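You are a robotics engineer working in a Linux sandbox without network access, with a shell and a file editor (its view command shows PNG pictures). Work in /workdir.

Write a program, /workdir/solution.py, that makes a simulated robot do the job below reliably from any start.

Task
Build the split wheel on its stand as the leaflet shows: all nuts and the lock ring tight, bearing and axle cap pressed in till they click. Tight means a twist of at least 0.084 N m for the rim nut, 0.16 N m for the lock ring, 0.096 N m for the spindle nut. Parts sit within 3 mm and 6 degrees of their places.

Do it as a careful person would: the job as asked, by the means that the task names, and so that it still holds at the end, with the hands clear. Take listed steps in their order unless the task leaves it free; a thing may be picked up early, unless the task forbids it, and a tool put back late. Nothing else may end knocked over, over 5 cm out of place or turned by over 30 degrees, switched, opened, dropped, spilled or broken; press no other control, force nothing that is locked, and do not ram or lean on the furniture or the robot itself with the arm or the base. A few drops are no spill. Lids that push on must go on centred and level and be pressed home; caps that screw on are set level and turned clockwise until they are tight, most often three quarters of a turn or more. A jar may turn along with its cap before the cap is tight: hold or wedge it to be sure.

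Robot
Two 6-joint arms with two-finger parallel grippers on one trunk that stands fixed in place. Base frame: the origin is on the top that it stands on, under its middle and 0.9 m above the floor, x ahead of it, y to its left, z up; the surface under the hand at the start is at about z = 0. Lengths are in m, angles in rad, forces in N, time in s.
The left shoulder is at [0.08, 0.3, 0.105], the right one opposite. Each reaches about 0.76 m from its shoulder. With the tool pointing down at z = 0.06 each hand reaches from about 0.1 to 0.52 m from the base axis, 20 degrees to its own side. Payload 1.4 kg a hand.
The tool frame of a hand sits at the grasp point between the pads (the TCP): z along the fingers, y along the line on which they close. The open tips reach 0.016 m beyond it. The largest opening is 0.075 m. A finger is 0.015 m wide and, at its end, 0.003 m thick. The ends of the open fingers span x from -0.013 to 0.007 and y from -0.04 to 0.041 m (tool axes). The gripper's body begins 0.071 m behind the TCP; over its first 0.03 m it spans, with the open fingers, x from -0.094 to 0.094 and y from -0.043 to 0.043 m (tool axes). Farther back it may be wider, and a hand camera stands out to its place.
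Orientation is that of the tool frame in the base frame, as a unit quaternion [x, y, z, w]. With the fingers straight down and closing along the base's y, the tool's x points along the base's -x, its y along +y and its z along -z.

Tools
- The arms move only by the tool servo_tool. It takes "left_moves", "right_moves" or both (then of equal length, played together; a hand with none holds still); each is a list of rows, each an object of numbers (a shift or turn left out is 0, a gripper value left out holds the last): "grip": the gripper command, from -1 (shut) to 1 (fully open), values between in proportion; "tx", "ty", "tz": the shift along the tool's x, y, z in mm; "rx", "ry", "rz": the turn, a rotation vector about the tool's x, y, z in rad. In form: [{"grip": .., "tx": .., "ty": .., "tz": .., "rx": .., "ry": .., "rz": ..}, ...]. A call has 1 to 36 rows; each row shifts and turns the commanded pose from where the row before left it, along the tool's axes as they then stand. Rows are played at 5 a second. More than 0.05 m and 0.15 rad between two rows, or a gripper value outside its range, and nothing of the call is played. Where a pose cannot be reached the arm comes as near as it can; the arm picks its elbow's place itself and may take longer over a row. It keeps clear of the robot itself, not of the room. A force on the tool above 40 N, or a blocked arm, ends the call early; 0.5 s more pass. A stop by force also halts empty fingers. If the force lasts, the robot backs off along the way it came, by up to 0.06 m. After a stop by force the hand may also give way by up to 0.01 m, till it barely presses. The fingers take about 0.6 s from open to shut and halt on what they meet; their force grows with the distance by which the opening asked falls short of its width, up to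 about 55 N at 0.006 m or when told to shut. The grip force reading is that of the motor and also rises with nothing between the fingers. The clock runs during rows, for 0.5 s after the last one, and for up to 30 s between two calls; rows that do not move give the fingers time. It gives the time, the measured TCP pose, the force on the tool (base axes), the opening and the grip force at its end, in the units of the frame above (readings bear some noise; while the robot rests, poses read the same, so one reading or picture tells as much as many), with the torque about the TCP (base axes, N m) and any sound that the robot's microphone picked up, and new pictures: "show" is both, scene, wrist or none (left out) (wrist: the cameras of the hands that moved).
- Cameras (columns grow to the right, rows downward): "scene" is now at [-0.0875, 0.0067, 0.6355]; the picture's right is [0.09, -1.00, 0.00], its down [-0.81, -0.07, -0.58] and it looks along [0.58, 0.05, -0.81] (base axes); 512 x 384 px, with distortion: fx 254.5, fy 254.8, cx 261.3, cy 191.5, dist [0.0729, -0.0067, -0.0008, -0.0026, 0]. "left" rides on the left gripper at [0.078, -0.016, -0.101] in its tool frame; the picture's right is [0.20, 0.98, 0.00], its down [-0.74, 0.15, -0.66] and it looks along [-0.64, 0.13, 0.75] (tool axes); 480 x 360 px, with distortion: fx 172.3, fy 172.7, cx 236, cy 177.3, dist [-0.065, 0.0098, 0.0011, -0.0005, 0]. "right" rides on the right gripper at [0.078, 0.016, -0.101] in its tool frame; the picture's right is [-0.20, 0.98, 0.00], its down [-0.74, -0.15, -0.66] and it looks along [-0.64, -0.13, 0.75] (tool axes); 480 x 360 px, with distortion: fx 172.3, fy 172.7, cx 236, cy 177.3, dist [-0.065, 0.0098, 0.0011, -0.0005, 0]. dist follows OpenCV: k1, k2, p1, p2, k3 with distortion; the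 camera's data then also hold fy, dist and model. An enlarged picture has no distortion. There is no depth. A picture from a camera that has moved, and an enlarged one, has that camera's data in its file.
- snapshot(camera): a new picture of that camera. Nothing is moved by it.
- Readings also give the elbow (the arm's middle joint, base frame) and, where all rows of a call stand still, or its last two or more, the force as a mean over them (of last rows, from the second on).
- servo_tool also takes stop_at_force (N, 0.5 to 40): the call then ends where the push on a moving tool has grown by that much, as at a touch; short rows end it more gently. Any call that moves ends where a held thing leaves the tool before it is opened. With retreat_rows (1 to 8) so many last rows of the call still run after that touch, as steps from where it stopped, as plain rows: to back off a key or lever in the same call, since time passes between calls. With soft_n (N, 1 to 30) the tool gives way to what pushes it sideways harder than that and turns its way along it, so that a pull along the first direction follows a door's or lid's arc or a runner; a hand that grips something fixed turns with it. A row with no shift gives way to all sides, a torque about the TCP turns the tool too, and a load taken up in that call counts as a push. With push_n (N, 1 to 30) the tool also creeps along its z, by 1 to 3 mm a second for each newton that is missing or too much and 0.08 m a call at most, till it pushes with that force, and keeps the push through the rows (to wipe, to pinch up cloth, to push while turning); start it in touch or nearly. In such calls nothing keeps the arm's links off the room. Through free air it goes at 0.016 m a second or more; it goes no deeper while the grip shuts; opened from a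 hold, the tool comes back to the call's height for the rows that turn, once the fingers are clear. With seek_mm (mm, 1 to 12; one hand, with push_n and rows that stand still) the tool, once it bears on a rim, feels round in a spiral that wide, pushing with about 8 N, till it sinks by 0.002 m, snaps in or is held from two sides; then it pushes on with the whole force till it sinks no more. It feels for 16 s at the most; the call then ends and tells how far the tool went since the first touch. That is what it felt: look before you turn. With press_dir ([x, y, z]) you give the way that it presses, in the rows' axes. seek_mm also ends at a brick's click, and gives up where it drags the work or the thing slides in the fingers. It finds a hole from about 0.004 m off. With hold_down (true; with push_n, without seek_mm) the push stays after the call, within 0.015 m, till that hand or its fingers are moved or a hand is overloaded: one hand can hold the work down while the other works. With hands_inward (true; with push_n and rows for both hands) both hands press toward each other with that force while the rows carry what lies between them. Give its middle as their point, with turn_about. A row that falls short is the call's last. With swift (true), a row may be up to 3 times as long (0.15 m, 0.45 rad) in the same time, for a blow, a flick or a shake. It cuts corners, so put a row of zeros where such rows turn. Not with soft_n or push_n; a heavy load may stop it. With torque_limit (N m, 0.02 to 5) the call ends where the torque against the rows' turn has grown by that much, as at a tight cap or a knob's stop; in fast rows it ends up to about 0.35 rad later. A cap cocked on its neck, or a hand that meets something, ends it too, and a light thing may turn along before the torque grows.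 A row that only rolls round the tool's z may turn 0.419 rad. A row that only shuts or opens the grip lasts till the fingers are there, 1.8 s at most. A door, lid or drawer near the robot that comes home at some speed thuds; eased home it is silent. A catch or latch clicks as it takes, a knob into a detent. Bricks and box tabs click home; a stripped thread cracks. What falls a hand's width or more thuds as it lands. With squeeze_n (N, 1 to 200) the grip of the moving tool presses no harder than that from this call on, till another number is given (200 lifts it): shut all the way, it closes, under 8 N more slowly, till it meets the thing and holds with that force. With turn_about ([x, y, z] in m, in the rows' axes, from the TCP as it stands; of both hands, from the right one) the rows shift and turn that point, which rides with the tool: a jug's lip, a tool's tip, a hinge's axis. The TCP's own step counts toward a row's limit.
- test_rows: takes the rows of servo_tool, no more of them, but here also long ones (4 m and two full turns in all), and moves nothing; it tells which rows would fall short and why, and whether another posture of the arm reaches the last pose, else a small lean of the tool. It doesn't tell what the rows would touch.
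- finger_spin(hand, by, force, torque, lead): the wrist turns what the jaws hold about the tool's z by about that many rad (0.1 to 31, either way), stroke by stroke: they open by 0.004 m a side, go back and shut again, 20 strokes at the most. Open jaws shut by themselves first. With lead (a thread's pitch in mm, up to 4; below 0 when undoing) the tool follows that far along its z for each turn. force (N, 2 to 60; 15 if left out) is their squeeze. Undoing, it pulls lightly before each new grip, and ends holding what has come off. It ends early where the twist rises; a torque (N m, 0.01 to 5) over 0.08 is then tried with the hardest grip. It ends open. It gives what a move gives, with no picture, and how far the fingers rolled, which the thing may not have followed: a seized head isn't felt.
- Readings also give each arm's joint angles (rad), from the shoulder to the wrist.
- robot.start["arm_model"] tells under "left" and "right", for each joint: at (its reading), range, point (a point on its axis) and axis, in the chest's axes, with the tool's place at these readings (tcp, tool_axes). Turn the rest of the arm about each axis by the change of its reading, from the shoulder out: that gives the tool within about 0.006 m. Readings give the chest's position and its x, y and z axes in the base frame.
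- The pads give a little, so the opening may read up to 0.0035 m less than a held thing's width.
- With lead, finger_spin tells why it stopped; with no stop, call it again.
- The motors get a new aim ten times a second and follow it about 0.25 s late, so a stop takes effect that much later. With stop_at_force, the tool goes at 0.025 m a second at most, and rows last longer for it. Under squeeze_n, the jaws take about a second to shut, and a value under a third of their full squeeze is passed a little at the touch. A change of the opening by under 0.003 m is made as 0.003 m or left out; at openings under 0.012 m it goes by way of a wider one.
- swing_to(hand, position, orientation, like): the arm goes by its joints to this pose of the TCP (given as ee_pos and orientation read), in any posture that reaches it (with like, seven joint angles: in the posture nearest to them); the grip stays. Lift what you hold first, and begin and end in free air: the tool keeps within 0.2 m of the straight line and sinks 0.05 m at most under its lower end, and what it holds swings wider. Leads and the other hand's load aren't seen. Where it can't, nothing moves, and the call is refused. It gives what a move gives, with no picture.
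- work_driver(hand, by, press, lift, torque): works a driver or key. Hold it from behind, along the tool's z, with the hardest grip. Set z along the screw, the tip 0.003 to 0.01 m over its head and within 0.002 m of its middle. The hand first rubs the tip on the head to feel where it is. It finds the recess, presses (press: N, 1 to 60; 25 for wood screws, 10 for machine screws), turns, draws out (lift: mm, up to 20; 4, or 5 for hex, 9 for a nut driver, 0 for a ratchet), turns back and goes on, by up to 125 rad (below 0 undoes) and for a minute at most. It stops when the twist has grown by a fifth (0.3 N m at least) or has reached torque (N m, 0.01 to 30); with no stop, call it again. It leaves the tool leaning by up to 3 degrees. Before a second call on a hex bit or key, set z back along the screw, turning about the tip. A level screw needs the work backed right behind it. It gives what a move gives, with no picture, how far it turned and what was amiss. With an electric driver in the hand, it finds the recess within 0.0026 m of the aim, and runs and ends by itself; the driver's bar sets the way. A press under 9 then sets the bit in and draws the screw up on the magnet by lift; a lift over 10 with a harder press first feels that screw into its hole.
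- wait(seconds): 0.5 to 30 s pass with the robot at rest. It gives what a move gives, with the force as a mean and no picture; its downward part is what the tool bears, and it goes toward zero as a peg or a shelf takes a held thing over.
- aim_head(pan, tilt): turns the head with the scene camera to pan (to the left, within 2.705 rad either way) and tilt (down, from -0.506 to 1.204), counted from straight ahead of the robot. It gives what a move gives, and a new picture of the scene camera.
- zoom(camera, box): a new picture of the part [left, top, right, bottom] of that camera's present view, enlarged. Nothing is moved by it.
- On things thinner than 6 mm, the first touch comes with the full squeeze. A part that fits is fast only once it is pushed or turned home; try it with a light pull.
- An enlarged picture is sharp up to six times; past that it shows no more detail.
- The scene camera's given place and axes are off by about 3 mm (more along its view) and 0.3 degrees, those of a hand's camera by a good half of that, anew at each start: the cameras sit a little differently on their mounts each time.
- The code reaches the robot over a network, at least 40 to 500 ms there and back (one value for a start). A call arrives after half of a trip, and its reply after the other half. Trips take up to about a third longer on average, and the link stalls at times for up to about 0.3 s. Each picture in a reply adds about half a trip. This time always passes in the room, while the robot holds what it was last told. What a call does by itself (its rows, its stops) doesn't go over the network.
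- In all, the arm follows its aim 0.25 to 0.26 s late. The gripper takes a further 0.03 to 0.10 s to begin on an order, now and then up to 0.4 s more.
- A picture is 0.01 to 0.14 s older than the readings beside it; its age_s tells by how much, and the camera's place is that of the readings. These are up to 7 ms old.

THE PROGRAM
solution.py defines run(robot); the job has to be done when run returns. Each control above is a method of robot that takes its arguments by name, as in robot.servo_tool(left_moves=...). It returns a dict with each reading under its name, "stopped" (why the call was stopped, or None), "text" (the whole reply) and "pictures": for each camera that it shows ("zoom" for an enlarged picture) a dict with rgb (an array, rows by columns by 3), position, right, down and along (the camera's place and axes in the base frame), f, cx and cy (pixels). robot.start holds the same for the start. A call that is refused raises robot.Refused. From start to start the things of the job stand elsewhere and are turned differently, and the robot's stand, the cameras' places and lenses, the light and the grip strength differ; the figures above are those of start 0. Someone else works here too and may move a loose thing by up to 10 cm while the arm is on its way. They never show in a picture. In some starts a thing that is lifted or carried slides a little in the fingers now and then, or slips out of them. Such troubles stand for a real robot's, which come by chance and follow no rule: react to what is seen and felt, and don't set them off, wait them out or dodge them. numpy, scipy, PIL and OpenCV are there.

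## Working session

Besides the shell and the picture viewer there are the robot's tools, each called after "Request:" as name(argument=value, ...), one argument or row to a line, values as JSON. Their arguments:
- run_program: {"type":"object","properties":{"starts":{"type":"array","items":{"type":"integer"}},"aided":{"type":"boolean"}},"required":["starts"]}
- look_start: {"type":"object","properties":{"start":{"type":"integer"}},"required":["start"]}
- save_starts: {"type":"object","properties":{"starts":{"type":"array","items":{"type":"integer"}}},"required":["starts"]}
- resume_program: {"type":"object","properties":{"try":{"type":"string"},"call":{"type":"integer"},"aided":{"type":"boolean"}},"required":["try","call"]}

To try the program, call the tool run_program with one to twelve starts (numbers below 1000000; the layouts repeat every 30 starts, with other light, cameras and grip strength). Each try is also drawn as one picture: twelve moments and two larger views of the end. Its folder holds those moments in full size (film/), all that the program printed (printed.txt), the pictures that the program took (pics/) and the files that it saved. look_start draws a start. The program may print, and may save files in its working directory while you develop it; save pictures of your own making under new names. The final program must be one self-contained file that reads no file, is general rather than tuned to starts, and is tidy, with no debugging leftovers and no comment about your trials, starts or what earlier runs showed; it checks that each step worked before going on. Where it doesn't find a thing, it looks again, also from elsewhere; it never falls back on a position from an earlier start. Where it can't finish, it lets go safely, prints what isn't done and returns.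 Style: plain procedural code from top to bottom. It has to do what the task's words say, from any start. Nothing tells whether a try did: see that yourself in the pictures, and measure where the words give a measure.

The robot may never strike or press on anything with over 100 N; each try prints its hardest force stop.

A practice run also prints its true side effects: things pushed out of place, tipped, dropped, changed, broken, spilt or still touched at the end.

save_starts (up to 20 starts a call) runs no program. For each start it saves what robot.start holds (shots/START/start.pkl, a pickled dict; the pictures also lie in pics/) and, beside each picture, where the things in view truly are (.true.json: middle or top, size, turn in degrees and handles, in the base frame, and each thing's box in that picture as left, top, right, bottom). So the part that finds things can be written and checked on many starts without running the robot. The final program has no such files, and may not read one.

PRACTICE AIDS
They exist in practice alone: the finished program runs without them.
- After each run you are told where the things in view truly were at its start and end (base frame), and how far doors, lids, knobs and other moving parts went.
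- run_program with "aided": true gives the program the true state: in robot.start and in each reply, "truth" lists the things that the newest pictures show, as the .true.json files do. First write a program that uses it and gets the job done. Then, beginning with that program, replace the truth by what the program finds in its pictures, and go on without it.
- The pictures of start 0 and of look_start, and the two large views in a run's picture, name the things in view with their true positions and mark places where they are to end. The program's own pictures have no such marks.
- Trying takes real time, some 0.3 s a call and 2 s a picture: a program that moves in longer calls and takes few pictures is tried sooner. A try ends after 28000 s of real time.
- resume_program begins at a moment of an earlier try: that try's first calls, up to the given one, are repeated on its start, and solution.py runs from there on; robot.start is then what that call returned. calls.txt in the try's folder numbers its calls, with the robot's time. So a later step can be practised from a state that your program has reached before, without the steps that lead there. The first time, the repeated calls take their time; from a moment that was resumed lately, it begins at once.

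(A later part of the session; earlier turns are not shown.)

Request:
run_program(
  starts=[44,47,20,21,22,23,24,25,26,27,28,29],
)

```text
start 44: the program ran to its end; ended at 1330 s after 741 calls; force stops 0; side effects: none; picture: runs/018_start44/film.png
truly, at the start (base frame, m): solid tyre middle [0.324, 0.294, 0.028], turned -90.0 degrees; outer rim middle [0.352, -0.178, 0.019], turned -90.0 degrees; rim washer middle [0.272, 0.422, 0.019], turned -90.0 degrees; rim washer middle [0.312, 0.422, 0.019], turned -90.0 degrees; rim washer middle [0.352, 0.422, 0.019], turned -90.0 degrees; rim washer middle [0.392, 0.422, 0.019], turned -90.0 degrees; disc spacer middle [0.244, -0.01, 0.013], turned -90.0 degrees; brake rotor middle [0.262, -0.279, 0.024], turned -90.0 degrees; spacer tube middle [0.24, -0.158, 0.028], turned -90.0 degrees; axle spacer middle [0.308, -0.07, 0.014], turned -90.0 degrees; wide washer middle [0.23, 0.176, 0.02], turned -90.0 degrees; rim nut middle [0.36, -0.018, 0.014], turned -90.0 degrees; rim nut middle [0.36, -0.062, 0.014], turned -90.0 degrees; rim nut middle [0.402, -0.018, 0.014], turned -90.0 degrees; rim nut middle [0.402, -0.062, 0.014], turned -90.0 degrees; lock ring middle [0.244, -0.08, 0.014], turned -90.0 degrees
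truly, at the end (base frame, m): solid tyre middle [0.315, 0.092, 0.047], turned -122.0 degrees; outer rim middle [0.314, 0.092, 0.069], turned -91.0 degrees; rim washer middle [0.349, 0.127, 0.069], turned -170.0 degrees; rim washer middle [0.278, 0.058, 0.069], turned -167.0 degrees; rim washer middle [0.349, 0.057, 0.069], turned -178.0 degrees; rim washer middle [0.279, 0.128, 0.069], turned -121.0 degrees; brake rotor middle [0.313, 0.092, 0.09], turned -93.0 degrees; axle spacer middle [0.314, 0.093, 0.11], turned -76.0 degrees; wide washer middle [0.314, 0.093, 0.117], turned -90.0 degrees; rim nut middle [0.35, 0.127, 0.075], turned -117.0 degrees; rim nut middle [0.279, 0.128, 0.075], turned -123.0 degrees; lock ring middle [0.314, 0.092, 0.1], turned -62.0 degrees; hub bearing middle [0.314, 0.092, 0.101], turned -122.0 degrees; spindle nut middle [0.314, 0.092, 0.123], turned 75.0 degrees; axle cap middle [0.314, 0.092, 0.135], turned -90.0 degrees; wheel hub bearing middle [0.26, -0.56, 0.041], slid to 0.0 (shut 0.0, open 0.007)
truly, parts that move: wheel hub bearing slides from 0 (shut) to 7 (open) mm: 0 at the start, 0 to 0 on the way, 0 at the end
Fitted the tyre.
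Fitted the outer rim.
Fitted the rim washer.
Fitted the rim washer.
Fitted the rim washer.
Fitted the rim washer.
Fitted the rim nut, tight at 0.26 N m.
Fitted the rim nut, tight at 0.26 N m.
Fitted the rim nut, tight at 0.31 N m.
Fitted the rim nut, tight at 0.27 N m.
Fitted the disc spacer.
Fitted the brake rotor.
Fitted the lock ring, tight at 0.73 N m.
Fitted the spacer tube.
Fitted the hub bearing, with a click.
Fitted the axle spacer.
Fitted the wide washer.
Fitted the spindle nut, tight at 0.56 N m.
Fitted the axle cap, with a click.

start 47: the program ran to its end; ended at 1327 s after 728 calls; force stops 0; side effects: none; picture: runs/018_start47/film.png
truly, at the start (base frame, m): solid tyre middle [0.324, 0.294, 0.028], turned -90.0 degrees; outer rim middle [0.352, -0.178, 0.019], turned -90.0 degrees; rim washer middle [0.272, 0.422, 0.019], turned -90.0 degrees; rim washer middle [0.312, 0.422, 0.019], turned -90.0 degrees; rim washer middle [0.352, 0.422, 0.019], turned -90.0 degrees; rim washer middle [0.392, 0.422, 0.019], turned -90.0 degrees; disc spacer middle [0.244, -0.01, 0.013], turned -90.0 degrees; brake rotor middle [0.262, -0.279, 0.024], turned -90.0 degrees; spacer tube middle [0.24, -0.158, 0.028], turned -90.0 degrees; axle spacer middle [0.308, -0.07, 0.014], turned -90.0 degrees; wide washer middle [0.23, 0.176, 0.02], turned -90.0 degrees; rim nut middle [0.36, -0.018, 0.014], turned -90.0 degrees; rim nut middle [0.36, -0.062, 0.014], turned -90.0 degrees; rim nut middle [0.402, -0.018, 0.014], turned -90.0 degrees; rim nut middle [0.402, -0.062, 0.014], turned -90.0 degrees; lock ring middle [0.244, -0.08, 0.014], turned -90.0 degrees
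truly, at the end (base frame, m): solid tyre middle [0.313, 0.093, 0.047], turned -122.0 degrees; outer rim middle [0.314, 0.093, 0.069], turned -91.0 degrees; rim washer middle [0.35, 0.127, 0.069], turned -167.0 degrees; rim washer middle [0.279, 0.058, 0.069], turned -166.0 degrees; rim washer middle [0.279, 0.128, 0.069], turned -76.0 degrees; rim washer middle [0.349, 0.057, 0.069], turned 132.0 degrees; brake rotor middle [0.314, 0.092, 0.091], turned -93.0 degrees; axle spacer middle [0.314, 0.093, 0.11], turned -75.0 degrees; wide washer middle [0.314, 0.093, 0.117], turned -108.0 degrees; rim nut middle [0.35, 0.127, 0.075], turned -111.0 degrees; rim nut middle [0.278, 0.058, 0.075], turned -124.0 degrees; lock ring middle [0.314, 0.092, 0.1], turned -40.0 degrees; hub bearing middle [0.314, 0.092, 0.101], turned -119.0 degrees; spindle nut middle [0.314, 0.092, 0.123], turned 74.0 degrees; axle cap middle [0.314, 0.092, 0.135], turned -90.0 degrees; wheel hub bearing middle [0.26, -0.56, 0.041], slid to 0.0 (shut 0.0, open 0.007)
truly, parts that move: wheel hub bearing slides from 0 (shut) to 7 (open) mm: 0 at the start, 0 to 0 on the way, 0 at the end
Fitted the tyre.
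Fitted the outer rim.
Fitted the rim washer.
Fitted the rim washer.
Fitted the rim washer.
Fitted the rim washer.
Fitted the rim nut, tight at 0.27 N m.
Fitted the rim nut, tight at 0.48 N m.
Fitted the rim nut, tight at 0.28 N m.
Fitted the rim nut, tight at 0.26 N m.
Fitted the disc spacer.
Fitted the brake rotor.
Fitted the lock ring, tight at 0.46 N m.
Fitted the spacer tube.
Fitted the hub bearing, with a click.
Fitted the axle spacer.
Fitted the wide washer.
Fitted the spindle nut, tight at 0.43 N m.
Fitted the axle cap, with a click.

start 20: the program ran to its end; ended at 1331 s after 713 calls; force stops 0; side effects: none; picture: runs/018_start20/film.png
truly, at the start (base frame, m): solid tyre middle [0.324, 0.294, 0.028], turned -90.0 degrees; outer rim middle [0.352, -0.178, 0.019], turned -90.0 degrees; rim washer middle [0.272, 0.422, 0.019], turned -90.0 degrees; rim washer middle [0.312, 0.422, 0.019], turned -90.0 degrees; rim washer middle [0.352, 0.422, 0.019], turned -90.0 degrees; disc spacer middle [0.244, -0.01, 0.013], turned -90.0 degrees; brake rotor middle [0.262, -0.279, 0.024], turned -90.0 degrees; spacer tube middle [0.24, -0.158, 0.028], turned -90.0 degrees; axle spacer middle [0.308, -0.07, 0.014], turned -90.0 degrees; wide washer middle [0.23, 0.176, 0.02], turned -90.0 degrees; rim nut middle [0.36, -0.062, 0.014], turned -90.0 degrees; rim nut middle [0.402, -0.018, 0.014], turned -90.0 degrees; rim nut middle [0.402, -0.062, 0.014], turned -90.0 degrees; lock ring middle [0.244, -0.08, 0.014], turned -90.0 degrees; hub bearing middle [0.308, -0.022, 0.013], turned -90.0 degrees; spindle nut middle [0.219, 0.114, 0.014], turned -90.0 degrees
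truly, at the end (base frame, m): solid tyre middle [0.314, 0.093, 0.047], turned -88.0 degrees; outer rim middle [0.314, 0.092, 0.069], turned -90.0 degrees; rim washer middle [0.278, 0.128, 0.069], turned -92.0 degrees; rim washer middle [0.278, 0.057, 0.069], turned -167.0 degrees; rim washer middle [0.349, 0.127, 0.069], turned -168.0 degrees; brake rotor middle [0.314, 0.093, 0.091], turned -30.0 degrees; axle spacer middle [0.314, 0.093, 0.11], turned -61.0 degrees; wide washer middle [0.314, 0.093, 0.117], turned -120.0 degrees; rim nut middle [0.35, 0.127, 0.075], turned -41.0 degrees; rim nut middle [0.349, 0.056, 0.075], turned -75.0 degrees; lock ring middle [0.314, 0.092, 0.1], turned -52.0 degrees; hub bearing middle [0.314, 0.092, 0.101], turned -120.0 degrees; spindle nut middle [0.314, 0.092, 0.123], turned 75.0 degrees; axle cap middle [0.314, 0.092, 0.135], turned -90.0 degrees; wheel hub bearing middle [0.26, -0.56, 0.041], slid to 0.0 (shut 0.0, open 0.007); wheel hub bearing middle [0.32, -0.47, 0.041], slid to 0.0 (shut 0.0, open 0.007)
truly, parts that move: wheel hub bearing slides from 0 (shut) to 7 (open) mm: 0 at the start, 0 to 0 on the way, 0 at the end
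Fitted the tyre.
Fitted the outer rim.
Fitted the rim washer.
Fitted the rim washer.
Fitted the rim washer.
Fitted the rim washer.
Fitted the rim nut, tight at 0.32 N m.
Fitted the rim nut, tight at 0.28 N m.
Fitted the rim nut, tight at 0.29 N m.
Fitted the rim nut, tight at 0.37 N m.
Fitted the disc spacer.
Fitted the brake rotor.
Fitted the lock ring, tight at 0.82 N m.
Fitted the spacer tube.
Fitted the hub bearing, with a click.
Fitted the axle spacer.
Fitted the wide washer.
Fitted the spindle nut, tight at 0.63 N m.
Fitted the axle cap, with a click.

start 21: the program ran to its end; ended at 1501 s after 807 calls; force stops 0; side effects: none; picture: runs/018_start21/film.png
truly, at the start (base frame, m): solid tyre middle [0.324, 0.294, 0.028], turned -90.0 degrees; outer rim middle [0.352, -0.178, 0.019], turned -90.0 degrees; rim washer middle [0.272, 0.422, 0.019], turned -90.0 degrees; rim washer middle [0.312, 0.422, 0.019], turned -90.0 degrees; rim washer middle [0.352, 0.422, 0.019], turned -90.0 degrees; disc spacer middle [0.244, -0.01, 0.013], turned -90.0 degrees; brake rotor middle [0.262, -0.279, 0.024], turned -90.0 degrees; spacer tube middle [0.24, -0.158, 0.028], turned -90.0 degrees; axle spacer middle [0.308, -0.07, 0.014], turned -90.0 degrees; wide washer middle [0.23, 0.176, 0.02], turned -90.0 degrees; rim nut middle [0.36, -0.062, 0.014], turned -90.0 degrees; rim nut middle [0.402, -0.018, 0.014], turned -90.0 degrees; rim nut middle [0.402, -0.062, 0.014], turned -90.0 degrees; lock ring middle [0.244, -0.08, 0.014], turned -90.0 degrees; hub bearing middle [0.308, -0.022, 0.013], turned -90.0 degrees; spindle nut middle [0.219, 0.114, 0.014], turned -90.0 degrees
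truly, at the end (base frame, m): solid tyre middle [0.314, 0.092, 0.047], turned -88.0 degrees; outer rim middle [0.314, 0.092, 0.069], turned -91.0 degrees; rim washer middle [0.35, 0.127, 0.069], turned -166.0 degrees; rim washer middle [0.349, 0.057, 0.069], turned 163.0 degrees; rim washer middle [0.279, 0.129, 0.069], turned -92.0 degrees; brake rotor middle [0.313, 0.092, 0.09], turned -92.0 degrees; axle spacer middle [0.314, 0.093, 0.11], turned -75.0 degrees; wide washer middle [0.314, 0.093, 0.117], turned -120.0 degrees; rim nut middle [0.35, 0.127, 0.075], turned -118.0 degrees; lock ring middle [0.314, 0.092, 0.1], turned -66.0 degrees; hub bearing middle [0.314, 0.092, 0.101], turned -118.0 degrees; spindle nut middle [0.314, 0.092, 0.123], turned -45.0 degrees; axle cap middle [0.314, 0.092, 0.135], turned -91.0 degrees; wheel hub bearing middle [0.26, -0.56, 0.041], slid to 0.0 (shut 0.0, open 0.007); wheel hub bearing middle [0.32, -0.47, 0.041], slid to 0.0 (shut 0.0, open 0.007); wheel hub middle [0.26, -0.56, 0.019], turned 0.0 degrees
truly, parts that move: wheel hub bearing slides from 0 (shut) to 7 (open) mm: 0 at the start, 0 to 0 on the way, 0 at the end
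Fitted the tyre.
Fitted the outer rim.
Fitted the rim washer.
Fitted the rim washer.
Fitted the rim washer.
Fitted the rim washer.
Fitted the rim nut, tight at 0.33 N m.
Fitted the rim nut, tight at 0.26 N m.
Fitted the rim nut, tight at 0.26 N m.
Trouble with the rim nut: it is not where it was.
Fitted the rim nut, tight at 0.33 N m.
Fitted the disc spacer.
Fitted the brake rotor.
Fitted the lock ring, tight at 0.57 N m.
Fitted the spacer tube.
Fitted the hub bearing, with a click.
Fitted the axle spacer.
Fitted the wide washer.
Fitted the spindle nut, tight at 0.36 N m.
Fitted the axle cap, with a click.

start 22: the program ran to its end; ended at 1809 s after 785 calls; force stops 0; side effects: none; picture: runs/018_start22/film.png
truly, at the start (base frame, m): solid tyre middle [0.324, 0.294, 0.028], turned -90.0 degrees; outer rim middle [0.352, -0.178, 0.019], turned -90.0 degrees; rim washer middle [0.272, 0.422, 0.019], turned -90.0 degrees; rim washer middle [0.312, 0.422, 0.019], turned -90.0 degrees; rim washer middle [0.352, 0.422, 0.019], turned -90.0 degrees; rim washer middle [0.392, 0.422, 0.019], turned -90.0 degrees; disc spacer middle [0.244, -0.01, 0.013], turned -90.0 degrees; brake rotor middle [0.262, -0.279, 0.024], turned -90.0 degrees; spacer tube middle [0.24, -0.158, 0.028], turned -90.0 degrees; axle spacer middle [0.308, -0.07, 0.014], turned -90.0 degrees; wide washer middle [0.23, 0.176, 0.02], turned -90.0 degrees; rim nut middle [0.36, -0.018, 0.014], turned -90.0 degrees; rim nut middle [0.36, -0.062, 0.014], turned -90.0 degrees; rim nut middle [0.402, -0.018, 0.014], turned -90.0 degrees; rim nut middle [0.402, -0.062, 0.014], turned -90.0 degrees; lock ring middle [0.244, -0.08, 0.014], turned -90.0 degrees
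truly, at the end (base frame, m): solid tyre middle [0.314, 0.093, 0.047], turned -122.0 degrees; outer rim middle [0.313, 0.092, 0.069], turned -91.0 degrees; rim washer middle [0.279, 0.128, 0.069], turned -92.0 degrees; rim washer middle [0.278, 0.058, 0.069], turned -167.0 degrees; rim washer middle [0.35, 0.127, 0.069], turned -151.0 degrees; rim washer middle [0.349, 0.057, 0.069], turned 119.0 degrees; brake rotor middle [0.315, 0.092, 0.091], turned -93.0 degrees; axle spacer middle [0.314, 0.093, 0.11], turned -76.0 degrees; wide washer middle [0.314, 0.092, 0.117], turned -75.0 degrees; rim nut middle [0.279, 0.128, 0.075], turned -118.0 degrees; rim nut middle [0.35, 0.127, 0.075], turned -116.0 degrees; lock ring middle [0.314, 0.092, 0.1], turned -37.0 degrees; hub bearing middle [0.314, 0.092, 0.101], turned -119.0 degrees; spindle nut middle [0.314, 0.092, 0.123], turned 75.0 degrees; axle cap middle [0.314, 0.092, 0.135], turned -91.0 degrees; wheel hub bearing middle [0.26, -0.56, 0.041], slid to 0.0 (shut 0.0, open 0.007)
truly, parts that move: wheel hub bearing slides from 0 (shut) to 7 (open) mm: 0 at the start, 0 to 0 on the way, 0 at the end
Fitted the tyre.
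Fitted the outer rim.
Fitted the rim washer.
Fitted the rim washer.
Fitted the rim washer.
Fitted the rim washer.
Fitted the rim nut, tight at 0.30 N m.
Fitted the rim nut, tight at 0.39 N m.
Fitted the rim nut, tight at 0.26 N m.
Fitted the rim nut, tight at 0.36 N m.
Fitted the disc spacer.
Fitted the brake rotor.
Fitted the lock ring, tight at 0.49 N m.
Fitted the spacer tube.
Fitted the hub bearing, with a click.
Fitted the axle spacer.
Fitted the wide washer.
Fitted the spindle nut, tight at 0.42 N m.
Fitted the axle cap, with a click.

start 23: the program ran to its end; ended at 1841 s after 814 calls; force stops 0; side effects: none; picture: runs/018_start23/film.png
truly, at the start (base frame, m): solid tyre middle [0.324, 0.294, 0.028], turned -90.0 degrees; outer rim middle [0.352, -0.178, 0.019], turned -90.0 degrees; rim washer middle [0.272, 0.422, 0.019], turned -90.0 degrees; rim washer middle [0.312, 0.422, 0.019], turned -90.0 degrees; rim washer middle [0.352, 0.422, 0.019], turned -90.0 degrees; rim washer middle [0.392, 0.422, 0.019], turned -90.0 degrees; disc spacer middle [0.244, -0.01, 0.013], turned -90.0 degrees; brake rotor middle [0.262, -0.279, 0.024], turned -90.0 degrees; spacer tube middle [0.24, -0.158, 0.028], turned -90.0 degrees; axle spacer middle [0.308, -0.07, 0.014], turned -90.0 degrees; wide washer middle [0.23, 0.176, 0.02], turned -90.0 degrees; rim nut middle [0.36, -0.018, 0.014], turned -90.0 degrees; rim nut middle [0.36, -0.062, 0.014], turned -90.0 degrees; rim nut middle [0.402, -0.018, 0.014], turned -90.0 degrees; rim nut middle [0.402, -0.062, 0.014], turned -90.0 degrees; lock ring middle [0.244, -0.08, 0.014], turned -90.0 degrees
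truly, at the end (base frame, m): solid tyre middle [0.314, 0.093, 0.047], turned -121.0 degrees; outer rim middle [0.314, 0.093, 0.069], turned -91.0 degrees; rim washer middle [0.279, 0.128, 0.069], turned -91.0 degrees; rim washer middle [0.348, 0.057, 0.069], turned -76.0 degrees; rim washer middle [0.349, 0.128, 0.069], turned -170.0 degrees; rim washer middle [0.278, 0.058, 0.069], turned 179.0 degrees; brake rotor middle [0.314, 0.093, 0.091], turned -31.0 degrees; axle spacer middle [0.314, 0.093, 0.11], turned -75.0 degrees; wide washer middle [0.314, 0.093, 0.117], turned -75.0 degrees; rim nut middle [0.279, 0.128, 0.075], turned -100.0 degrees; rim nut middle [0.35, 0.127, 0.075], turned -118.0 degrees; lock ring middle [0.314, 0.092, 0.1], turned -37.0 degrees; hub bearing middle [0.314, 0.092, 0.101], turned -122.0 degrees; spindle nut middle [0.314, 0.092, 0.123], turned 30.0 degrees; axle cap middle [0.314, 0.092, 0.135], turned -78.0 degrees; wheel hub bearing middle [0.26, -0.56, 0.041], slid to 0.0 (shut 0.0, open 0.007)
truly, parts that move: wheel hub bearing slides from 0 (shut) to 7 (open) mm: 0 at the start, 0 to 0 on the way, 0 at the end
Fitted the tyre.
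Fitted the outer rim.
Fitted the rim washer.
Fitted the rim washer.
Fitted the rim washer.
Fitted the rim washer.
Fitted the rim nut, tight at 0.28 N m.
Fitted the rim nut, tight at 0.27 N m.
Fitted the rim nut, tight at 0.31 N m.
Fitted the rim nut, tight at 0.30 N m.
Fitted the disc spacer.
Fitted the brake rotor.
Fitted the lock ring, tight at 0.55 N m.
Fitted the spacer tube.
Fitted the hub bearing, with a click.
Fitted the axle spacer.
Fitted the wide washer.
Fitted the spindle nut, tight at 0.46 N m.
Fitted the axle cap, with a click.

start 24: the program ran to its end; ended at 1716 s after 849 calls; force stops 0; side effects: none; picture: runs/018_start24/film.png
truly, at the start (base frame, m): solid tyre middle [0.324, 0.294, 0.028], turned -90.0 degrees; outer rim middle [0.352, -0.178, 0.019], turned -90.0 degrees; rim washer middle [0.272, 0.422, 0.019], turned -90.0 degrees; rim washer middle [0.312, 0.422, 0.019], turned -90.0 degrees; rim washer middle [0.352, 0.422, 0.019], turned -90.0 degrees; disc spacer middle [0.244, -0.01, 0.013], turned -90.0 degrees; brake rotor middle [0.262, -0.279, 0.024], turned -90.0 degrees; spacer tube middle [0.24, -0.158, 0.028], turned -90.0 degrees; axle spacer middle [0.308, -0.07, 0.014], turned -90.0 degrees; wide washer middle [0.23, 0.176, 0.02], turned -90.0 degrees; rim nut middle [0.36, -0.018, 0.014], turned -90.0 degrees; rim nut middle [0.36, -0.062, 0.014], turned -90.0 degrees; rim nut middle [0.402, -0.018, 0.014], turned -90.0 degrees; rim nut middle [0.402, -0.062, 0.014], turned -90.0 degrees; lock ring middle [0.244, -0.08, 0.014], turned -90.0 degrees; hub bearing middle [0.308, -0.022, 0.013], turned -90.0 degrees
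truly, at the end (base frame, m): solid tyre middle [0.314, 0.093, 0.047], turned -88.0 degrees; outer rim middle [0.313, 0.093, 0.069], turned -91.0 degrees; rim washer middle [0.35, 0.127, 0.069], turned -170.0 degrees; rim washer middle [0.278, 0.058, 0.069], turned -167.0 degrees; rim washer middle [0.28, 0.129, 0.069], turned -93.0 degrees; brake rotor middle [0.314, 0.093, 0.09], turned -91.0 degrees; axle spacer middle [0.314, 0.093, 0.11], turned -76.0 degrees; wide washer middle [0.314, 0.093, 0.117], turned -121.0 degrees; rim nut middle [0.279, 0.128, 0.075], turned -108.0 degrees; rim nut middle [0.35, 0.127, 0.075], turned -113.0 degrees; lock ring middle [0.314, 0.092, 0.1], turned -85.0 degrees; hub bearing middle [0.314, 0.092, 0.101], turned -117.0 degrees; spindle nut middle [0.314, 0.092, 0.123], turned 75.0 degrees; axle cap middle [0.314, 0.092, 0.135], turned -91.0 degrees; wheel hub bearing middle [0.26, -0.56, 0.041], slid to 0.0 (shut 0.0, open 0.007); wheel hub bearing middle [0.32, -0.47, 0.041], slid to 0.0 (shut 0.0, open 0.007)
truly, parts that move: wheel hub bearing slides from 0 (shut) to 7 (open) mm: 0 at the start, 0 to 0 on the way, 0 at the end
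Trouble with the tyre: it is not where it was.
Fitted the tyre.
Fitted the outer rim.
Fitted the rim washer.
Fitted the rim washer.
Fitted the rim washer.
Fitted the rim washer.
Fitted the rim nut, tight at 0.28 N m.
Fitted the rim nut, tight at 0.34 N m.
Fitted the rim nut, tight at 0.29 N m.
Fitted the rim nut, tight at 0.27 N m.
Fitted the disc spacer.
Fitted the brake rotor.
Trouble with the lock ring: it slipped out of the fingers.
Fitted the lock ring, tight at 0.57 N m.
Fitted the spacer tube.
Fitted the hub bearing, with a click.
Fitted the axle spacer.
Fitted the wide washer.
Fitted the spindle nut, tight at 0.35 N m.
Fitted the axle cap, with a click.

start 25: the program ran to its end; ended at 1657 s after 747 calls; force stops 0; side effects: none; picture: runs/018_start25/film.png
truly, at the start (base frame, m): solid tyre middle [0.324, 0.294, 0.028], turned -90.0 degrees; outer rim middle [0.352, -0.178, 0.019], turned -90.0 degrees; rim washer middle [0.272, 0.422, 0.019], turned -90.0 degrees; rim washer middle [0.312, 0.422, 0.019], turned -90.0 degrees; rim washer middle [0.352, 0.422, 0.019], turned -90.0 degrees; disc spacer middle [0.244, -0.01, 0.013], turned -90.0 degrees; brake rotor middle [0.262, -0.279, 0.024], turned -90.0 degrees; spacer tube middle [0.24, -0.158, 0.028], turned -90.0 degrees; axle spacer middle [0.308, -0.07, 0.014], turned -90.0 degrees; wide washer middle [0.23, 0.176, 0.02], turned -90.0 degrees; rim nut middle [0.36, -0.018, 0.014], turned -90.0 degrees; rim nut middle [0.36, -0.062, 0.014], turned -90.0 degrees; rim nut middle [0.402, -0.018, 0.014], turned -90.0 degrees; rim nut middle [0.402, -0.062, 0.014], turned -90.0 degrees; lock ring middle [0.244, -0.08, 0.014], turned -90.0 degrees; hub bearing middle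 [0.308, -0.022, 0.013], turned -90.0 degrees
truly, at the end (base frame, m): solid tyre middle [0.314, 0.093, 0.047], turned -88.0 degrees; outer rim middle [0.314, 0.093, 0.069], turned -91.0 degrees; rim washer middle [0.35, 0.128, 0.069], turned -168.0 degrees; rim washer middle [0.278, 0.057, 0.069], turned -167.0 degrees; rim washer middle [0.349, 0.057, 0.069], turned -166.0 degrees; brake rotor middle [0.314, 0.092, 0.091], turned -30.0 degrees; axle spacer middle [0.314, 0.093, 0.11], turned -59.0 degrees; wide washer middle [0.315, 0.092, 0.117], turned -123.0 degrees; rim nut middle [0.35, 0.127, 0.075], turned -45.0 degrees; rim nut middle [0.279, 0.128, 0.075], turned -119.0 degrees; lock ring middle [0.314, 0.092, 0.1], turned 5.0 degrees; hub bearing middle [0.314, 0.092, 0.101], turned -123.0 degrees; spindle nut middle [0.314, 0.092, 0.123], turned 90.0 degrees; axle cap middle [0.314, 0.092, 0.135], turned -89.0 degrees; wheel hub bearing middle [0.26, -0.56, 0.041], slid to 0.0 (shut 0.0, open 0.007); wheel hub middle [0.26, -0.56, 0.019], turned 0.0 degrees
truly, parts that move: wheel hub bearing slides from 0 (shut) to 7 (open) mm: 0 at the start, 0 to 0 on the way, 0 at the end
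Fitted the tyre.
Fitted the outer rim.
Fitted the rim washer.
Fitted the rim washer.
Fitted the rim washer.
Fitted the rim washer.
Fitted the rim nut, tight at 0.26 N m.
Fitted the rim nut, tight at 0.31 N m.
Fitted the rim nut, tight at 0.26 N m.
Fitted the rim nut, tight at 0.29 N m.
Fitted the disc spacer.
Fitted the brake rotor.
Fitted the lock ring, tight at 0.47 N m.
Fitted the spacer tube.
Fitted the hub bearing, with a click.
Fitted the axle spacer.
Fitted the wide washer.
Fitted the spindle nut, tight at 0.44 N m.
Fitted the axle cap, with a click.

start 26: the program ran to its end; ended at 1390 s after 736 calls; force stops 0; side effects: none; picture: runs/018_start26/film.png
truly, at the start (base frame, m): solid tyre middle [0.324, 0.294, 0.028], turned -90.0 degrees; outer rim middle [0.352, -0.178, 0.019], turned -90.0 degrees; rim washer middle [0.272, 0.422, 0.019], turned -90.0 degrees; rim washer middle [0.312, 0.422, 0.019], turned -90.0 degrees; rim washer middle [0.352, 0.422, 0.019], turned -90.0 degrees; disc spacer middle [0.244, -0.01, 0.013], turned -90.0 degrees; brake rotor middle [0.262, -0.279, 0.024], turned -90.0 degrees; spacer tube middle [0.24, -0.158, 0.028], turned -90.0 degrees; axle spacer middle [0.308, -0.07, 0.014], turned -90.0 degrees; wide washer middle [0.23, 0.176, 0.02], turned -90.0 degrees; rim nut middle [0.36, -0.062, 0.014], turned -90.0 degrees; rim nut middle [0.402, -0.018, 0.014], turned -90.0 degrees; rim nut middle [0.402, -0.062, 0.014], turned -90.0 degrees; lock ring middle [0.244, -0.08, 0.014], turned -90.0 degrees; hub bearing middle [0.308, -0.022, 0.013], turned -90.0 degrees; spindle nut middle [0.219, 0.114, 0.014], turned -90.0 degrees
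truly, at the end (base frame, m): solid tyre middle [0.314, 0.092, 0.047], turned -122.0 degrees; outer rim middle [0.314, 0.092, 0.069], turned -91.0 degrees; rim washer middle [0.35, 0.128, 0.069], turned -166.0 degrees; rim washer middle [0.279, 0.128, 0.069], turned -92.0 degrees; rim washer middle [0.348, 0.056, 0.069], turned -126.0 degrees; brake rotor middle [0.314, 0.093, 0.09], turned -30.0 degrees; axle spacer middle [0.314, 0.093, 0.11], turned -60.0 degrees; wide washer middle [0.314, 0.093, 0.117], turned -75.0 degrees; rim nut middle [0.278, 0.057, 0.075], turned -115.0 degrees; rim nut middle [0.35, 0.127, 0.075], turned -119.0 degrees; lock ring middle [0.314, 0.092, 0.1], turned -35.0 degrees; hub bearing middle [0.314, 0.092, 0.101], turned -121.0 degrees; spindle nut middle [0.314, 0.092, 0.123], turned 30.0 degrees; axle cap middle [0.314, 0.092, 0.135], turned -75.0 degrees; wheel hub bearing middle [0.26, -0.56, 0.041], slid to 0.0 (shut 0.0, open 0.007); wheel hub bearing middle [0.32, -0.47, 0.041], slid to 0.0 (shut 0.0, open 0.007)
truly, parts that move: wheel hub bearing slides from 0 (shut) to 7 (open) mm: 0 at the start, 0 to 0 on the way, 0 at the end
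Fitted the tyre.
Fitted the outer rim.
Fitted the rim washer.
Fitted the rim washer.
Fitted the rim washer.
Fitted the rim washer.
Fitted the rim nut, tight at 0.29 N m.
Fitted the rim nut, tight at 0.28 N m.
Fitted the rim nut, tight at 0.29 N m.
Fitted the rim nut, tight at 0.27 N m.
Fitted the disc spacer.
Fitted the brake rotor.
Fitted the lock ring, tight at 0.50 N m.
Fitted the spacer tube.
Fitted the hub bearing, with a click.
Fitted the axle spacer.
Fitted the wide washer.
Fitted the spindle nut, tight at 0.39 N m.
Fitted the axle cap, with a click.

start 27: the program ran to its end; ended at 63 s after 35 calls; force stops 0; side effects: none; picture: runs/018_start27/film.png
truly, at the start (base frame, m): solid tyre middle [0.324, 0.294, 0.028], turned -90.0 degrees; outer rim middle [0.352, -0.178, 0.019], turned -90.0 degrees; rim washer middle [0.272, 0.422, 0.019], turned -90.0 degrees; rim washer middle [0.312, 0.422, 0.019], turned -90.0 degrees; rim washer middle [0.352, 0.422, 0.019], turned -90.0 degrees; rim washer middle [0.392, 0.422, 0.019], turned -90.0 degrees; disc spacer middle [0.244, -0.01, 0.013], turned -90.0 degrees; brake rotor middle [0.262, -0.279, 0.024], turned -90.0 degrees; spacer tube middle [0.24, -0.158, 0.028], turned -90.0 degrees; axle spacer middle [0.308, -0.07, 0.014], turned -90.0 degrees; wide washer middle [0.23, 0.176, 0.02], turned -90.0 degrees; rim nut middle [0.36, -0.018, 0.014], turned -90.0 degrees; rim nut middle [0.36, -0.062, 0.014], turned -90.0 degrees; rim nut middle [0.402, -0.018, 0.014], turned -90.0 degrees; rim nut middle [0.402, -0.062, 0.014], turned -90.0 degrees; lock ring middle [0.244, -0.08, 0.014], turned -90.0 degrees
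truly, at the end (base frame, m): solid tyre middle [0.324, 0.294, 0.028], turned -90.0 degrees; outer rim middle [0.352, -0.178, 0.019], turned -90.0 degrees; rim washer middle [0.272, 0.422, 0.019], turned -90.0 degrees; rim washer middle [0.312, 0.422, 0.019], turned -90.0 degrees; rim washer middle [0.352, 0.422, 0.019], turned -90.0 degrees; rim washer middle [0.392, 0.422, 0.019], turned -90.0 degrees; disc spacer middle [0.244, -0.01, 0.013], turned -90.0 degrees; brake rotor middle [0.262, -0.279, 0.024], turned -90.0 degrees; spacer tube middle [0.24, -0.158, 0.028], turned -90.0 degrees; axle spacer middle [0.308, -0.07, 0.014], turned -90.0 degrees; wide washer middle [0.23, 0.176, 0.02], turned -90.0 degrees; rim nut middle [0.402, -0.018, 0.014], turned -90.0 degrees; rim nut middle [0.402, -0.062, 0.014], turned -90.0 degrees; lock ring middle [0.244, -0.08, 0.014], turned -90.0 degrees; hub bearing middle [0.308, -0.022, 0.013], turned -90.0 degrees; spindle nut middle [0.219, 0.114, 0.014], turned -90.0 degrees
Stopped: the kit's board with the hub is not in sight. Not done: tyre, outer rim, rim washer, rim washer, rim washer, rim washer, rim nut, rim nut, rim nut, rim nut, disc spacer, brake rotor, lock ring, spacer tube, hub bearing, axle spacer, wide washer, spindle nut, axle cap.

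start 28: the program ran to its end; ended at 1384 s after 746 calls; force stops 0; side effects: none; picture: runs/018_start28/film.png
truly, at the start (base frame, m): solid tyre middle [0.324, 0.294, 0.028], turned -90.0 degrees; outer rim middle [0.352, -0.178, 0.019], turned -90.0 degrees; rim washer middle [0.272, 0.422, 0.019], turned -90.0 degrees; rim washer middle [0.312, 0.422, 0.019], turned -90.0 degrees; rim washer middle [0.352, 0.422, 0.019], turned -90.0 degrees; disc spacer middle [0.244, -0.01, 0.013], turned -90.0 degrees; brake rotor middle [0.262, -0.279, 0.024], turned -90.0 degrees; spacer tube middle [0.24, -0.158, 0.028], turned -90.0 degrees; axle spacer middle [0.308, -0.07, 0.014], turned -90.0 degrees; wide washer middle [0.23, 0.176, 0.02], turned -90.0 degrees; rim nut middle [0.36, -0.062, 0.014], turned -90.0 degrees; rim nut middle [0.402, -0.018, 0.014], turned -90.0 degrees; rim nut middle [0.402, -0.062, 0.014], turned -90.0 degrees; lock ring middle [0.244, -0.08, 0.014], turned -90.0 degrees; hub bearing middle [0.308, -0.022, 0.013], turned -90.0 degrees; spindle nut middle [0.219, 0.114, 0.014], turned -90.0 degrees
truly, at the end (base frame, m): solid tyre middle [0.314, 0.093, 0.047], turned -122.0 degrees; outer rim middle [0.313, 0.092, 0.069], turned -90.0 degrees; rim washer middle [0.278, 0.058, 0.069], turned -167.0 degrees; rim washer middle [0.349, 0.056, 0.069], turned -166.0 degrees; rim washer middle [0.279, 0.128, 0.069], turned -92.0 degrees; rim washer middle [0.349, 0.127, 0.069], turned 164.0 degrees; brake rotor middle [0.314, 0.092, 0.091], turned -91.0 degrees; axle spacer middle [0.314, 0.093, 0.11], turned -76.0 degrees; wide washer middle [0.314, 0.093, 0.117], turned -74.0 degrees; rim nut middle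 [0.35, 0.127, 0.075], turned -40.0 degrees; rim nut middle [0.279, 0.128, 0.075], turned -105.0 degrees; lock ring middle [0.314, 0.092, 0.1], turned -37.0 degrees; hub bearing middle [0.314, 0.092, 0.101], turned -117.0 degrees; spindle nut middle [0.314, 0.092, 0.123], turned -45.0 degrees; axle cap middle [0.314, 0.092, 0.135], turned -75.0 degrees; wheel hub bearing middle [0.26, -0.56, 0.041], slid to 0.0 (shut 0.0, open 0.007)
truly, parts that move: wheel hub bearing slides from 0 (shut) to 7 (open) mm: 0 at the start, 0 to 0 on the way, 0 at the end
Fitted the tyre.
Fitted the outer rim.
Fitted the rim washer.
Fitted the rim washer.
Fitted the rim washer.
Fitted the rim washer.
Fitted the rim nut, tight at 0.31 N m.
Fitted the rim nut, tight at 0.32 N m.
Fitted the rim nut, tight at 0.32 N m.
Fitted the rim nut, tight at 0.26 N m.
Fitted the disc spacer.
Fitted the brake rotor.
Fitted the lock ring, tight at 0.94 N m.
Fitted the spacer tube.
Fitted the hub bearing, with a click.
Fitted the axle spacer.
Fitted the wide washer.
Fitted the spindle nut, tight at 0.52 N m.
Fitted the axle cap, with a click.

start 29: the program ran to its end; ended at 1524 s after 757 calls; force stops 0; side effects: none; picture: runs/018_start29/film.png
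truly, at the start (base frame, m): solid tyre middle [0.324, 0.294, 0.028], turned -90.0 degrees; outer rim middle [0.352, -0.178, 0.019], turned -90.0 degrees; rim washer middle [0.272, 0.422, 0.019], turned -90.0 degrees; rim washer middle [0.312, 0.422, 0.019], turned -90.0 degrees; rim washer middle [0.352, 0.422, 0.019], turned -90.0 degrees; rim washer middle [0.392, 0.422, 0.019], turned -90.0 degrees; disc spacer middle [0.244, -0.01, 0.013], turned -90.0 degrees; brake rotor middle [0.262, -0.279, 0.024], turned -90.0 degrees; spacer tube middle [0.24, -0.158, 0.028], turned -90.0 degrees; wide washer middle [0.23, 0.176, 0.02], turned -90.0 degrees; rim nut middle [0.36, -0.062, 0.014], turned -90.0 degrees; rim nut middle [0.402, -0.018, 0.014], turned -90.0 degrees; rim nut middle [0.402, -0.062, 0.014], turned -90.0 degrees; lock ring middle [0.244, -0.08, 0.014], turned -90.0 degrees; hub bearing middle [0.308, -0.022, 0.013], turned -90.0 degrees; spindle nut middle [0.219, 0.114, 0.014], turned -90.0 degrees
truly, at the end (base frame, m): solid tyre middle [0.314, 0.093, 0.047], turned -121.0 degrees; outer rim middle [0.314, 0.093, 0.069], turned -91.0 degrees; rim washer middle [0.278, 0.058, 0.069], turned -168.0 degrees; rim washer middle [0.349, 0.056, 0.069], turned -167.0 degrees; rim washer middle [0.28, 0.128, 0.069], turned -92.0 degrees; rim washer middle [0.35, 0.127, 0.069], turned 163.0 degrees; brake rotor middle [0.314, 0.093, 0.09], turned -31.0 degrees; axle spacer middle [0.314, 0.093, 0.11], turned -76.0 degrees; wide washer middle [0.314, 0.093, 0.117], turned -106.0 degrees; rim nut middle [0.35, 0.127, 0.075], turned -19.0 degrees; rim nut middle [0.279, 0.128, 0.075], turned -124.0 degrees; rim nut middle [0.349, 0.056, 0.075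], turned -32.0 degrees; lock ring middle [0.314, 0.092, 0.1], turned -54.0 degrees; hub bearing middle [0.314, 0.092, 0.101], turned -122.0 degrees; spindle nut middle [0.314, 0.092, 0.123], turned 74.0 degrees; axle cap middle [0.314, 0.092, 0.135], turned -90.0 degrees
Fitted the tyre.
Fitted the outer rim.
Fitted the rim washer.
Fitted the rim washer.
Fitted the rim washer.
Fitted the rim washer.
Fitted the rim nut, tight at 0.32 N m.
Fitted the rim nut, tight at 0.33 N m.
Fitted the rim nut, tight at 0.35 N m.
Fitted the rim nut, tight at 0.28 N m.
Fitted the disc spacer.
Fitted the brake rotor.
Fitted the lock ring, tight at 0.64 N m.
Fitted the spacer tube.
Fitted the hub bearing, with a click.
Fitted the axle spacer.
Fitted the wide washer.
Fitted the spindle nut, tight at 0.59 N m.
Fitted the axle cap, with a click.
```

```bash
cd /workdir; md5sum solution.py final_v1.py; ls runs/018_start27 runs/018_start27/pics | head -90; head -c 600 runs/018_start27/calls.txt; cat runs/018_start27/pics/004_zoom.json 2>/dev/null
```

```text
54ff0fd2c4b4e02f783cbe9138bedfbd  solution.py
54ff0fd2c4b4e02f783cbe9138bedfbd  final_v1.py
runs/018_start27:
calls.txt
film
film.png
pics
printed.txt
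solution.py

runs/018_start27/pics:
000_left.json
000_left.png
000_right.json
000_right.png
000_scene.json
000_scene.png
004_scene.json
004_scene.png
005_zoom.json
005_zoom.png
006_zoom.json
006_zoom.png
007_zoom.json
007_zoom.png
008_zoom.json
008_zoom.png
009_zoom.json
009_zoom.png
010_zoom.json
010_zoom.png
011_zoom.json
011_zoom.png
012_zoom.json
012_zoom.png
013_zoom.json
013_zoom.png
014_zoom.json
014_zoom.png
015_scene.json
015_scene.png
016_zoom.json
016_zoom.png
017_zoom.json
017_zoom.png
018_zoom.json
018_zoom.png
019_zoom.json
019_zoom.png
020_zoom.json
020_zoom.png
021_zoom.json
021_zoom.png
022_zoom.json
022_zoom.png
023_zoom.json
023_zoom.png
024_zoom.json
024_zoom.png
025_zoom.json
025_zoom.png
026_scene.json
026_scene.png
027_zoom.json
027_zoom.png
028_zoom.json
028_zoom.png
029_zoom.json
029_zoom.png
030_zoom.json
030_zoom.png
031_zoom.json
031_zoom.png
032_zoom.json
032_zoom.png
033_zoom.json
033_zoom.png
034_zoom.json
034_zoom.png
035_zoom.json
035_zoom.png
036_zoom.json
036_zoom.png
1 3.7 s servo_tool
2 7.2 s servo_tool
3 8.4 s aim_head
4 8.5 s zoom
5 8.7 s zoom
6 8.8 s zoom
7 8.9 s zoom
8 9.0 s zoom
9 9.1 s zoom
10 9.2 s zoom
11 9.3 s zoom
12 9.4 s zoom
13 9.5 s zoom
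14 37.0 s aim_head
15 37.2 s zoom
16 37.3 s zoom
17 37.4 s zoom
18 37.5 s zoom
19 37.6 s zoom
20 37.7 s zoom
21 37.8 s zoom
22 37.9 s zoom
23 38.0 s zoom
24 38.1 s zoom
25 61.6 s aim_head
26 61.8 s zoom
27 61.9 s zoom
28 61.9 s zoom
29 62.0 s zoom
30 62.1 s zoom
31 62.2 s zoom
32 62.3 s zoom
33 62.4 s zoom
34 62.5 s zoom
35 62.6 s zoom
```

View /workdir/runs/018_start27/film.png

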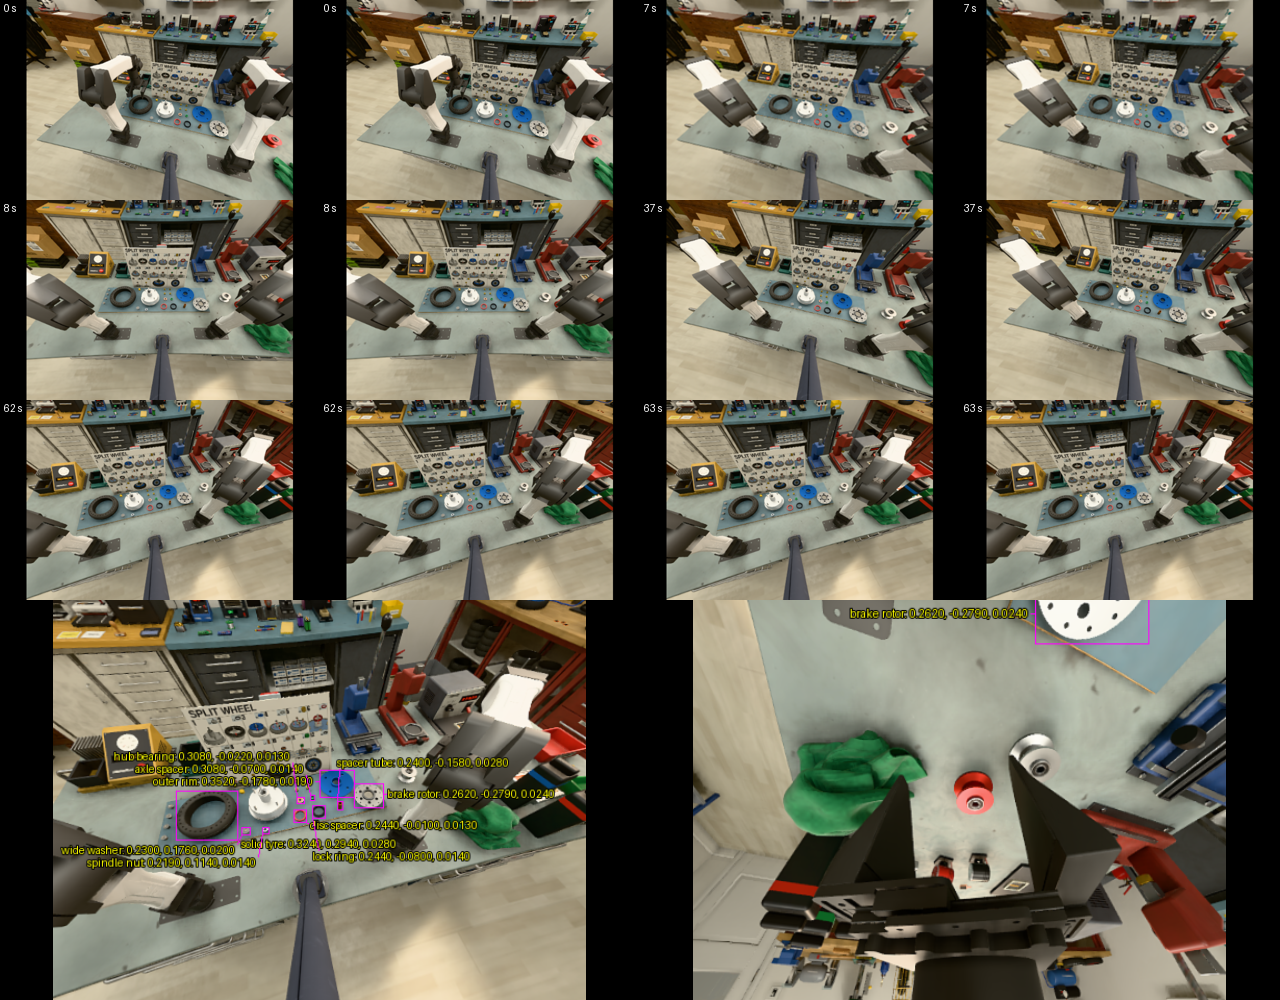

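```bash
cd /workdir; cat runs/018_start27/pics/005_zoom.json; echo; cat runs/018_start27/pics/004_scene.json; echo; ls runs/018_start20/pics | wc -l; ls runs/018_start20/pics | tail -4
```

```text
{"position": [-0.0903, 0.0001, 0.6318], "right": [0.0009, -1.0, 0.0], "down": [-0.8408, -0.0008, -0.5413], "along": [0.5413, 0.0005, -0.8408], "f": 1101.1, "cx": -405.9, "cy": 20.5, "age_s": 0.016}
{"position": [-0.0903, 0.0001, 0.6318], "right": [0.001, -1.0, 0.0], "down": [-0.8408, -0.0008, -0.5413], "along": [0.5413, 0.0005, -0.8408], "f": 183.4, "cx": 261.3, "cy": 191.5, "fy": 183.6, "dist": [0.0729, -0.0067, -0.0008, -0.0026, 0], "model": "radial", "age_s": 0.036}
532
764_zoom.json
764_zoom.png
771_zoom.json
771_zoom.png
```

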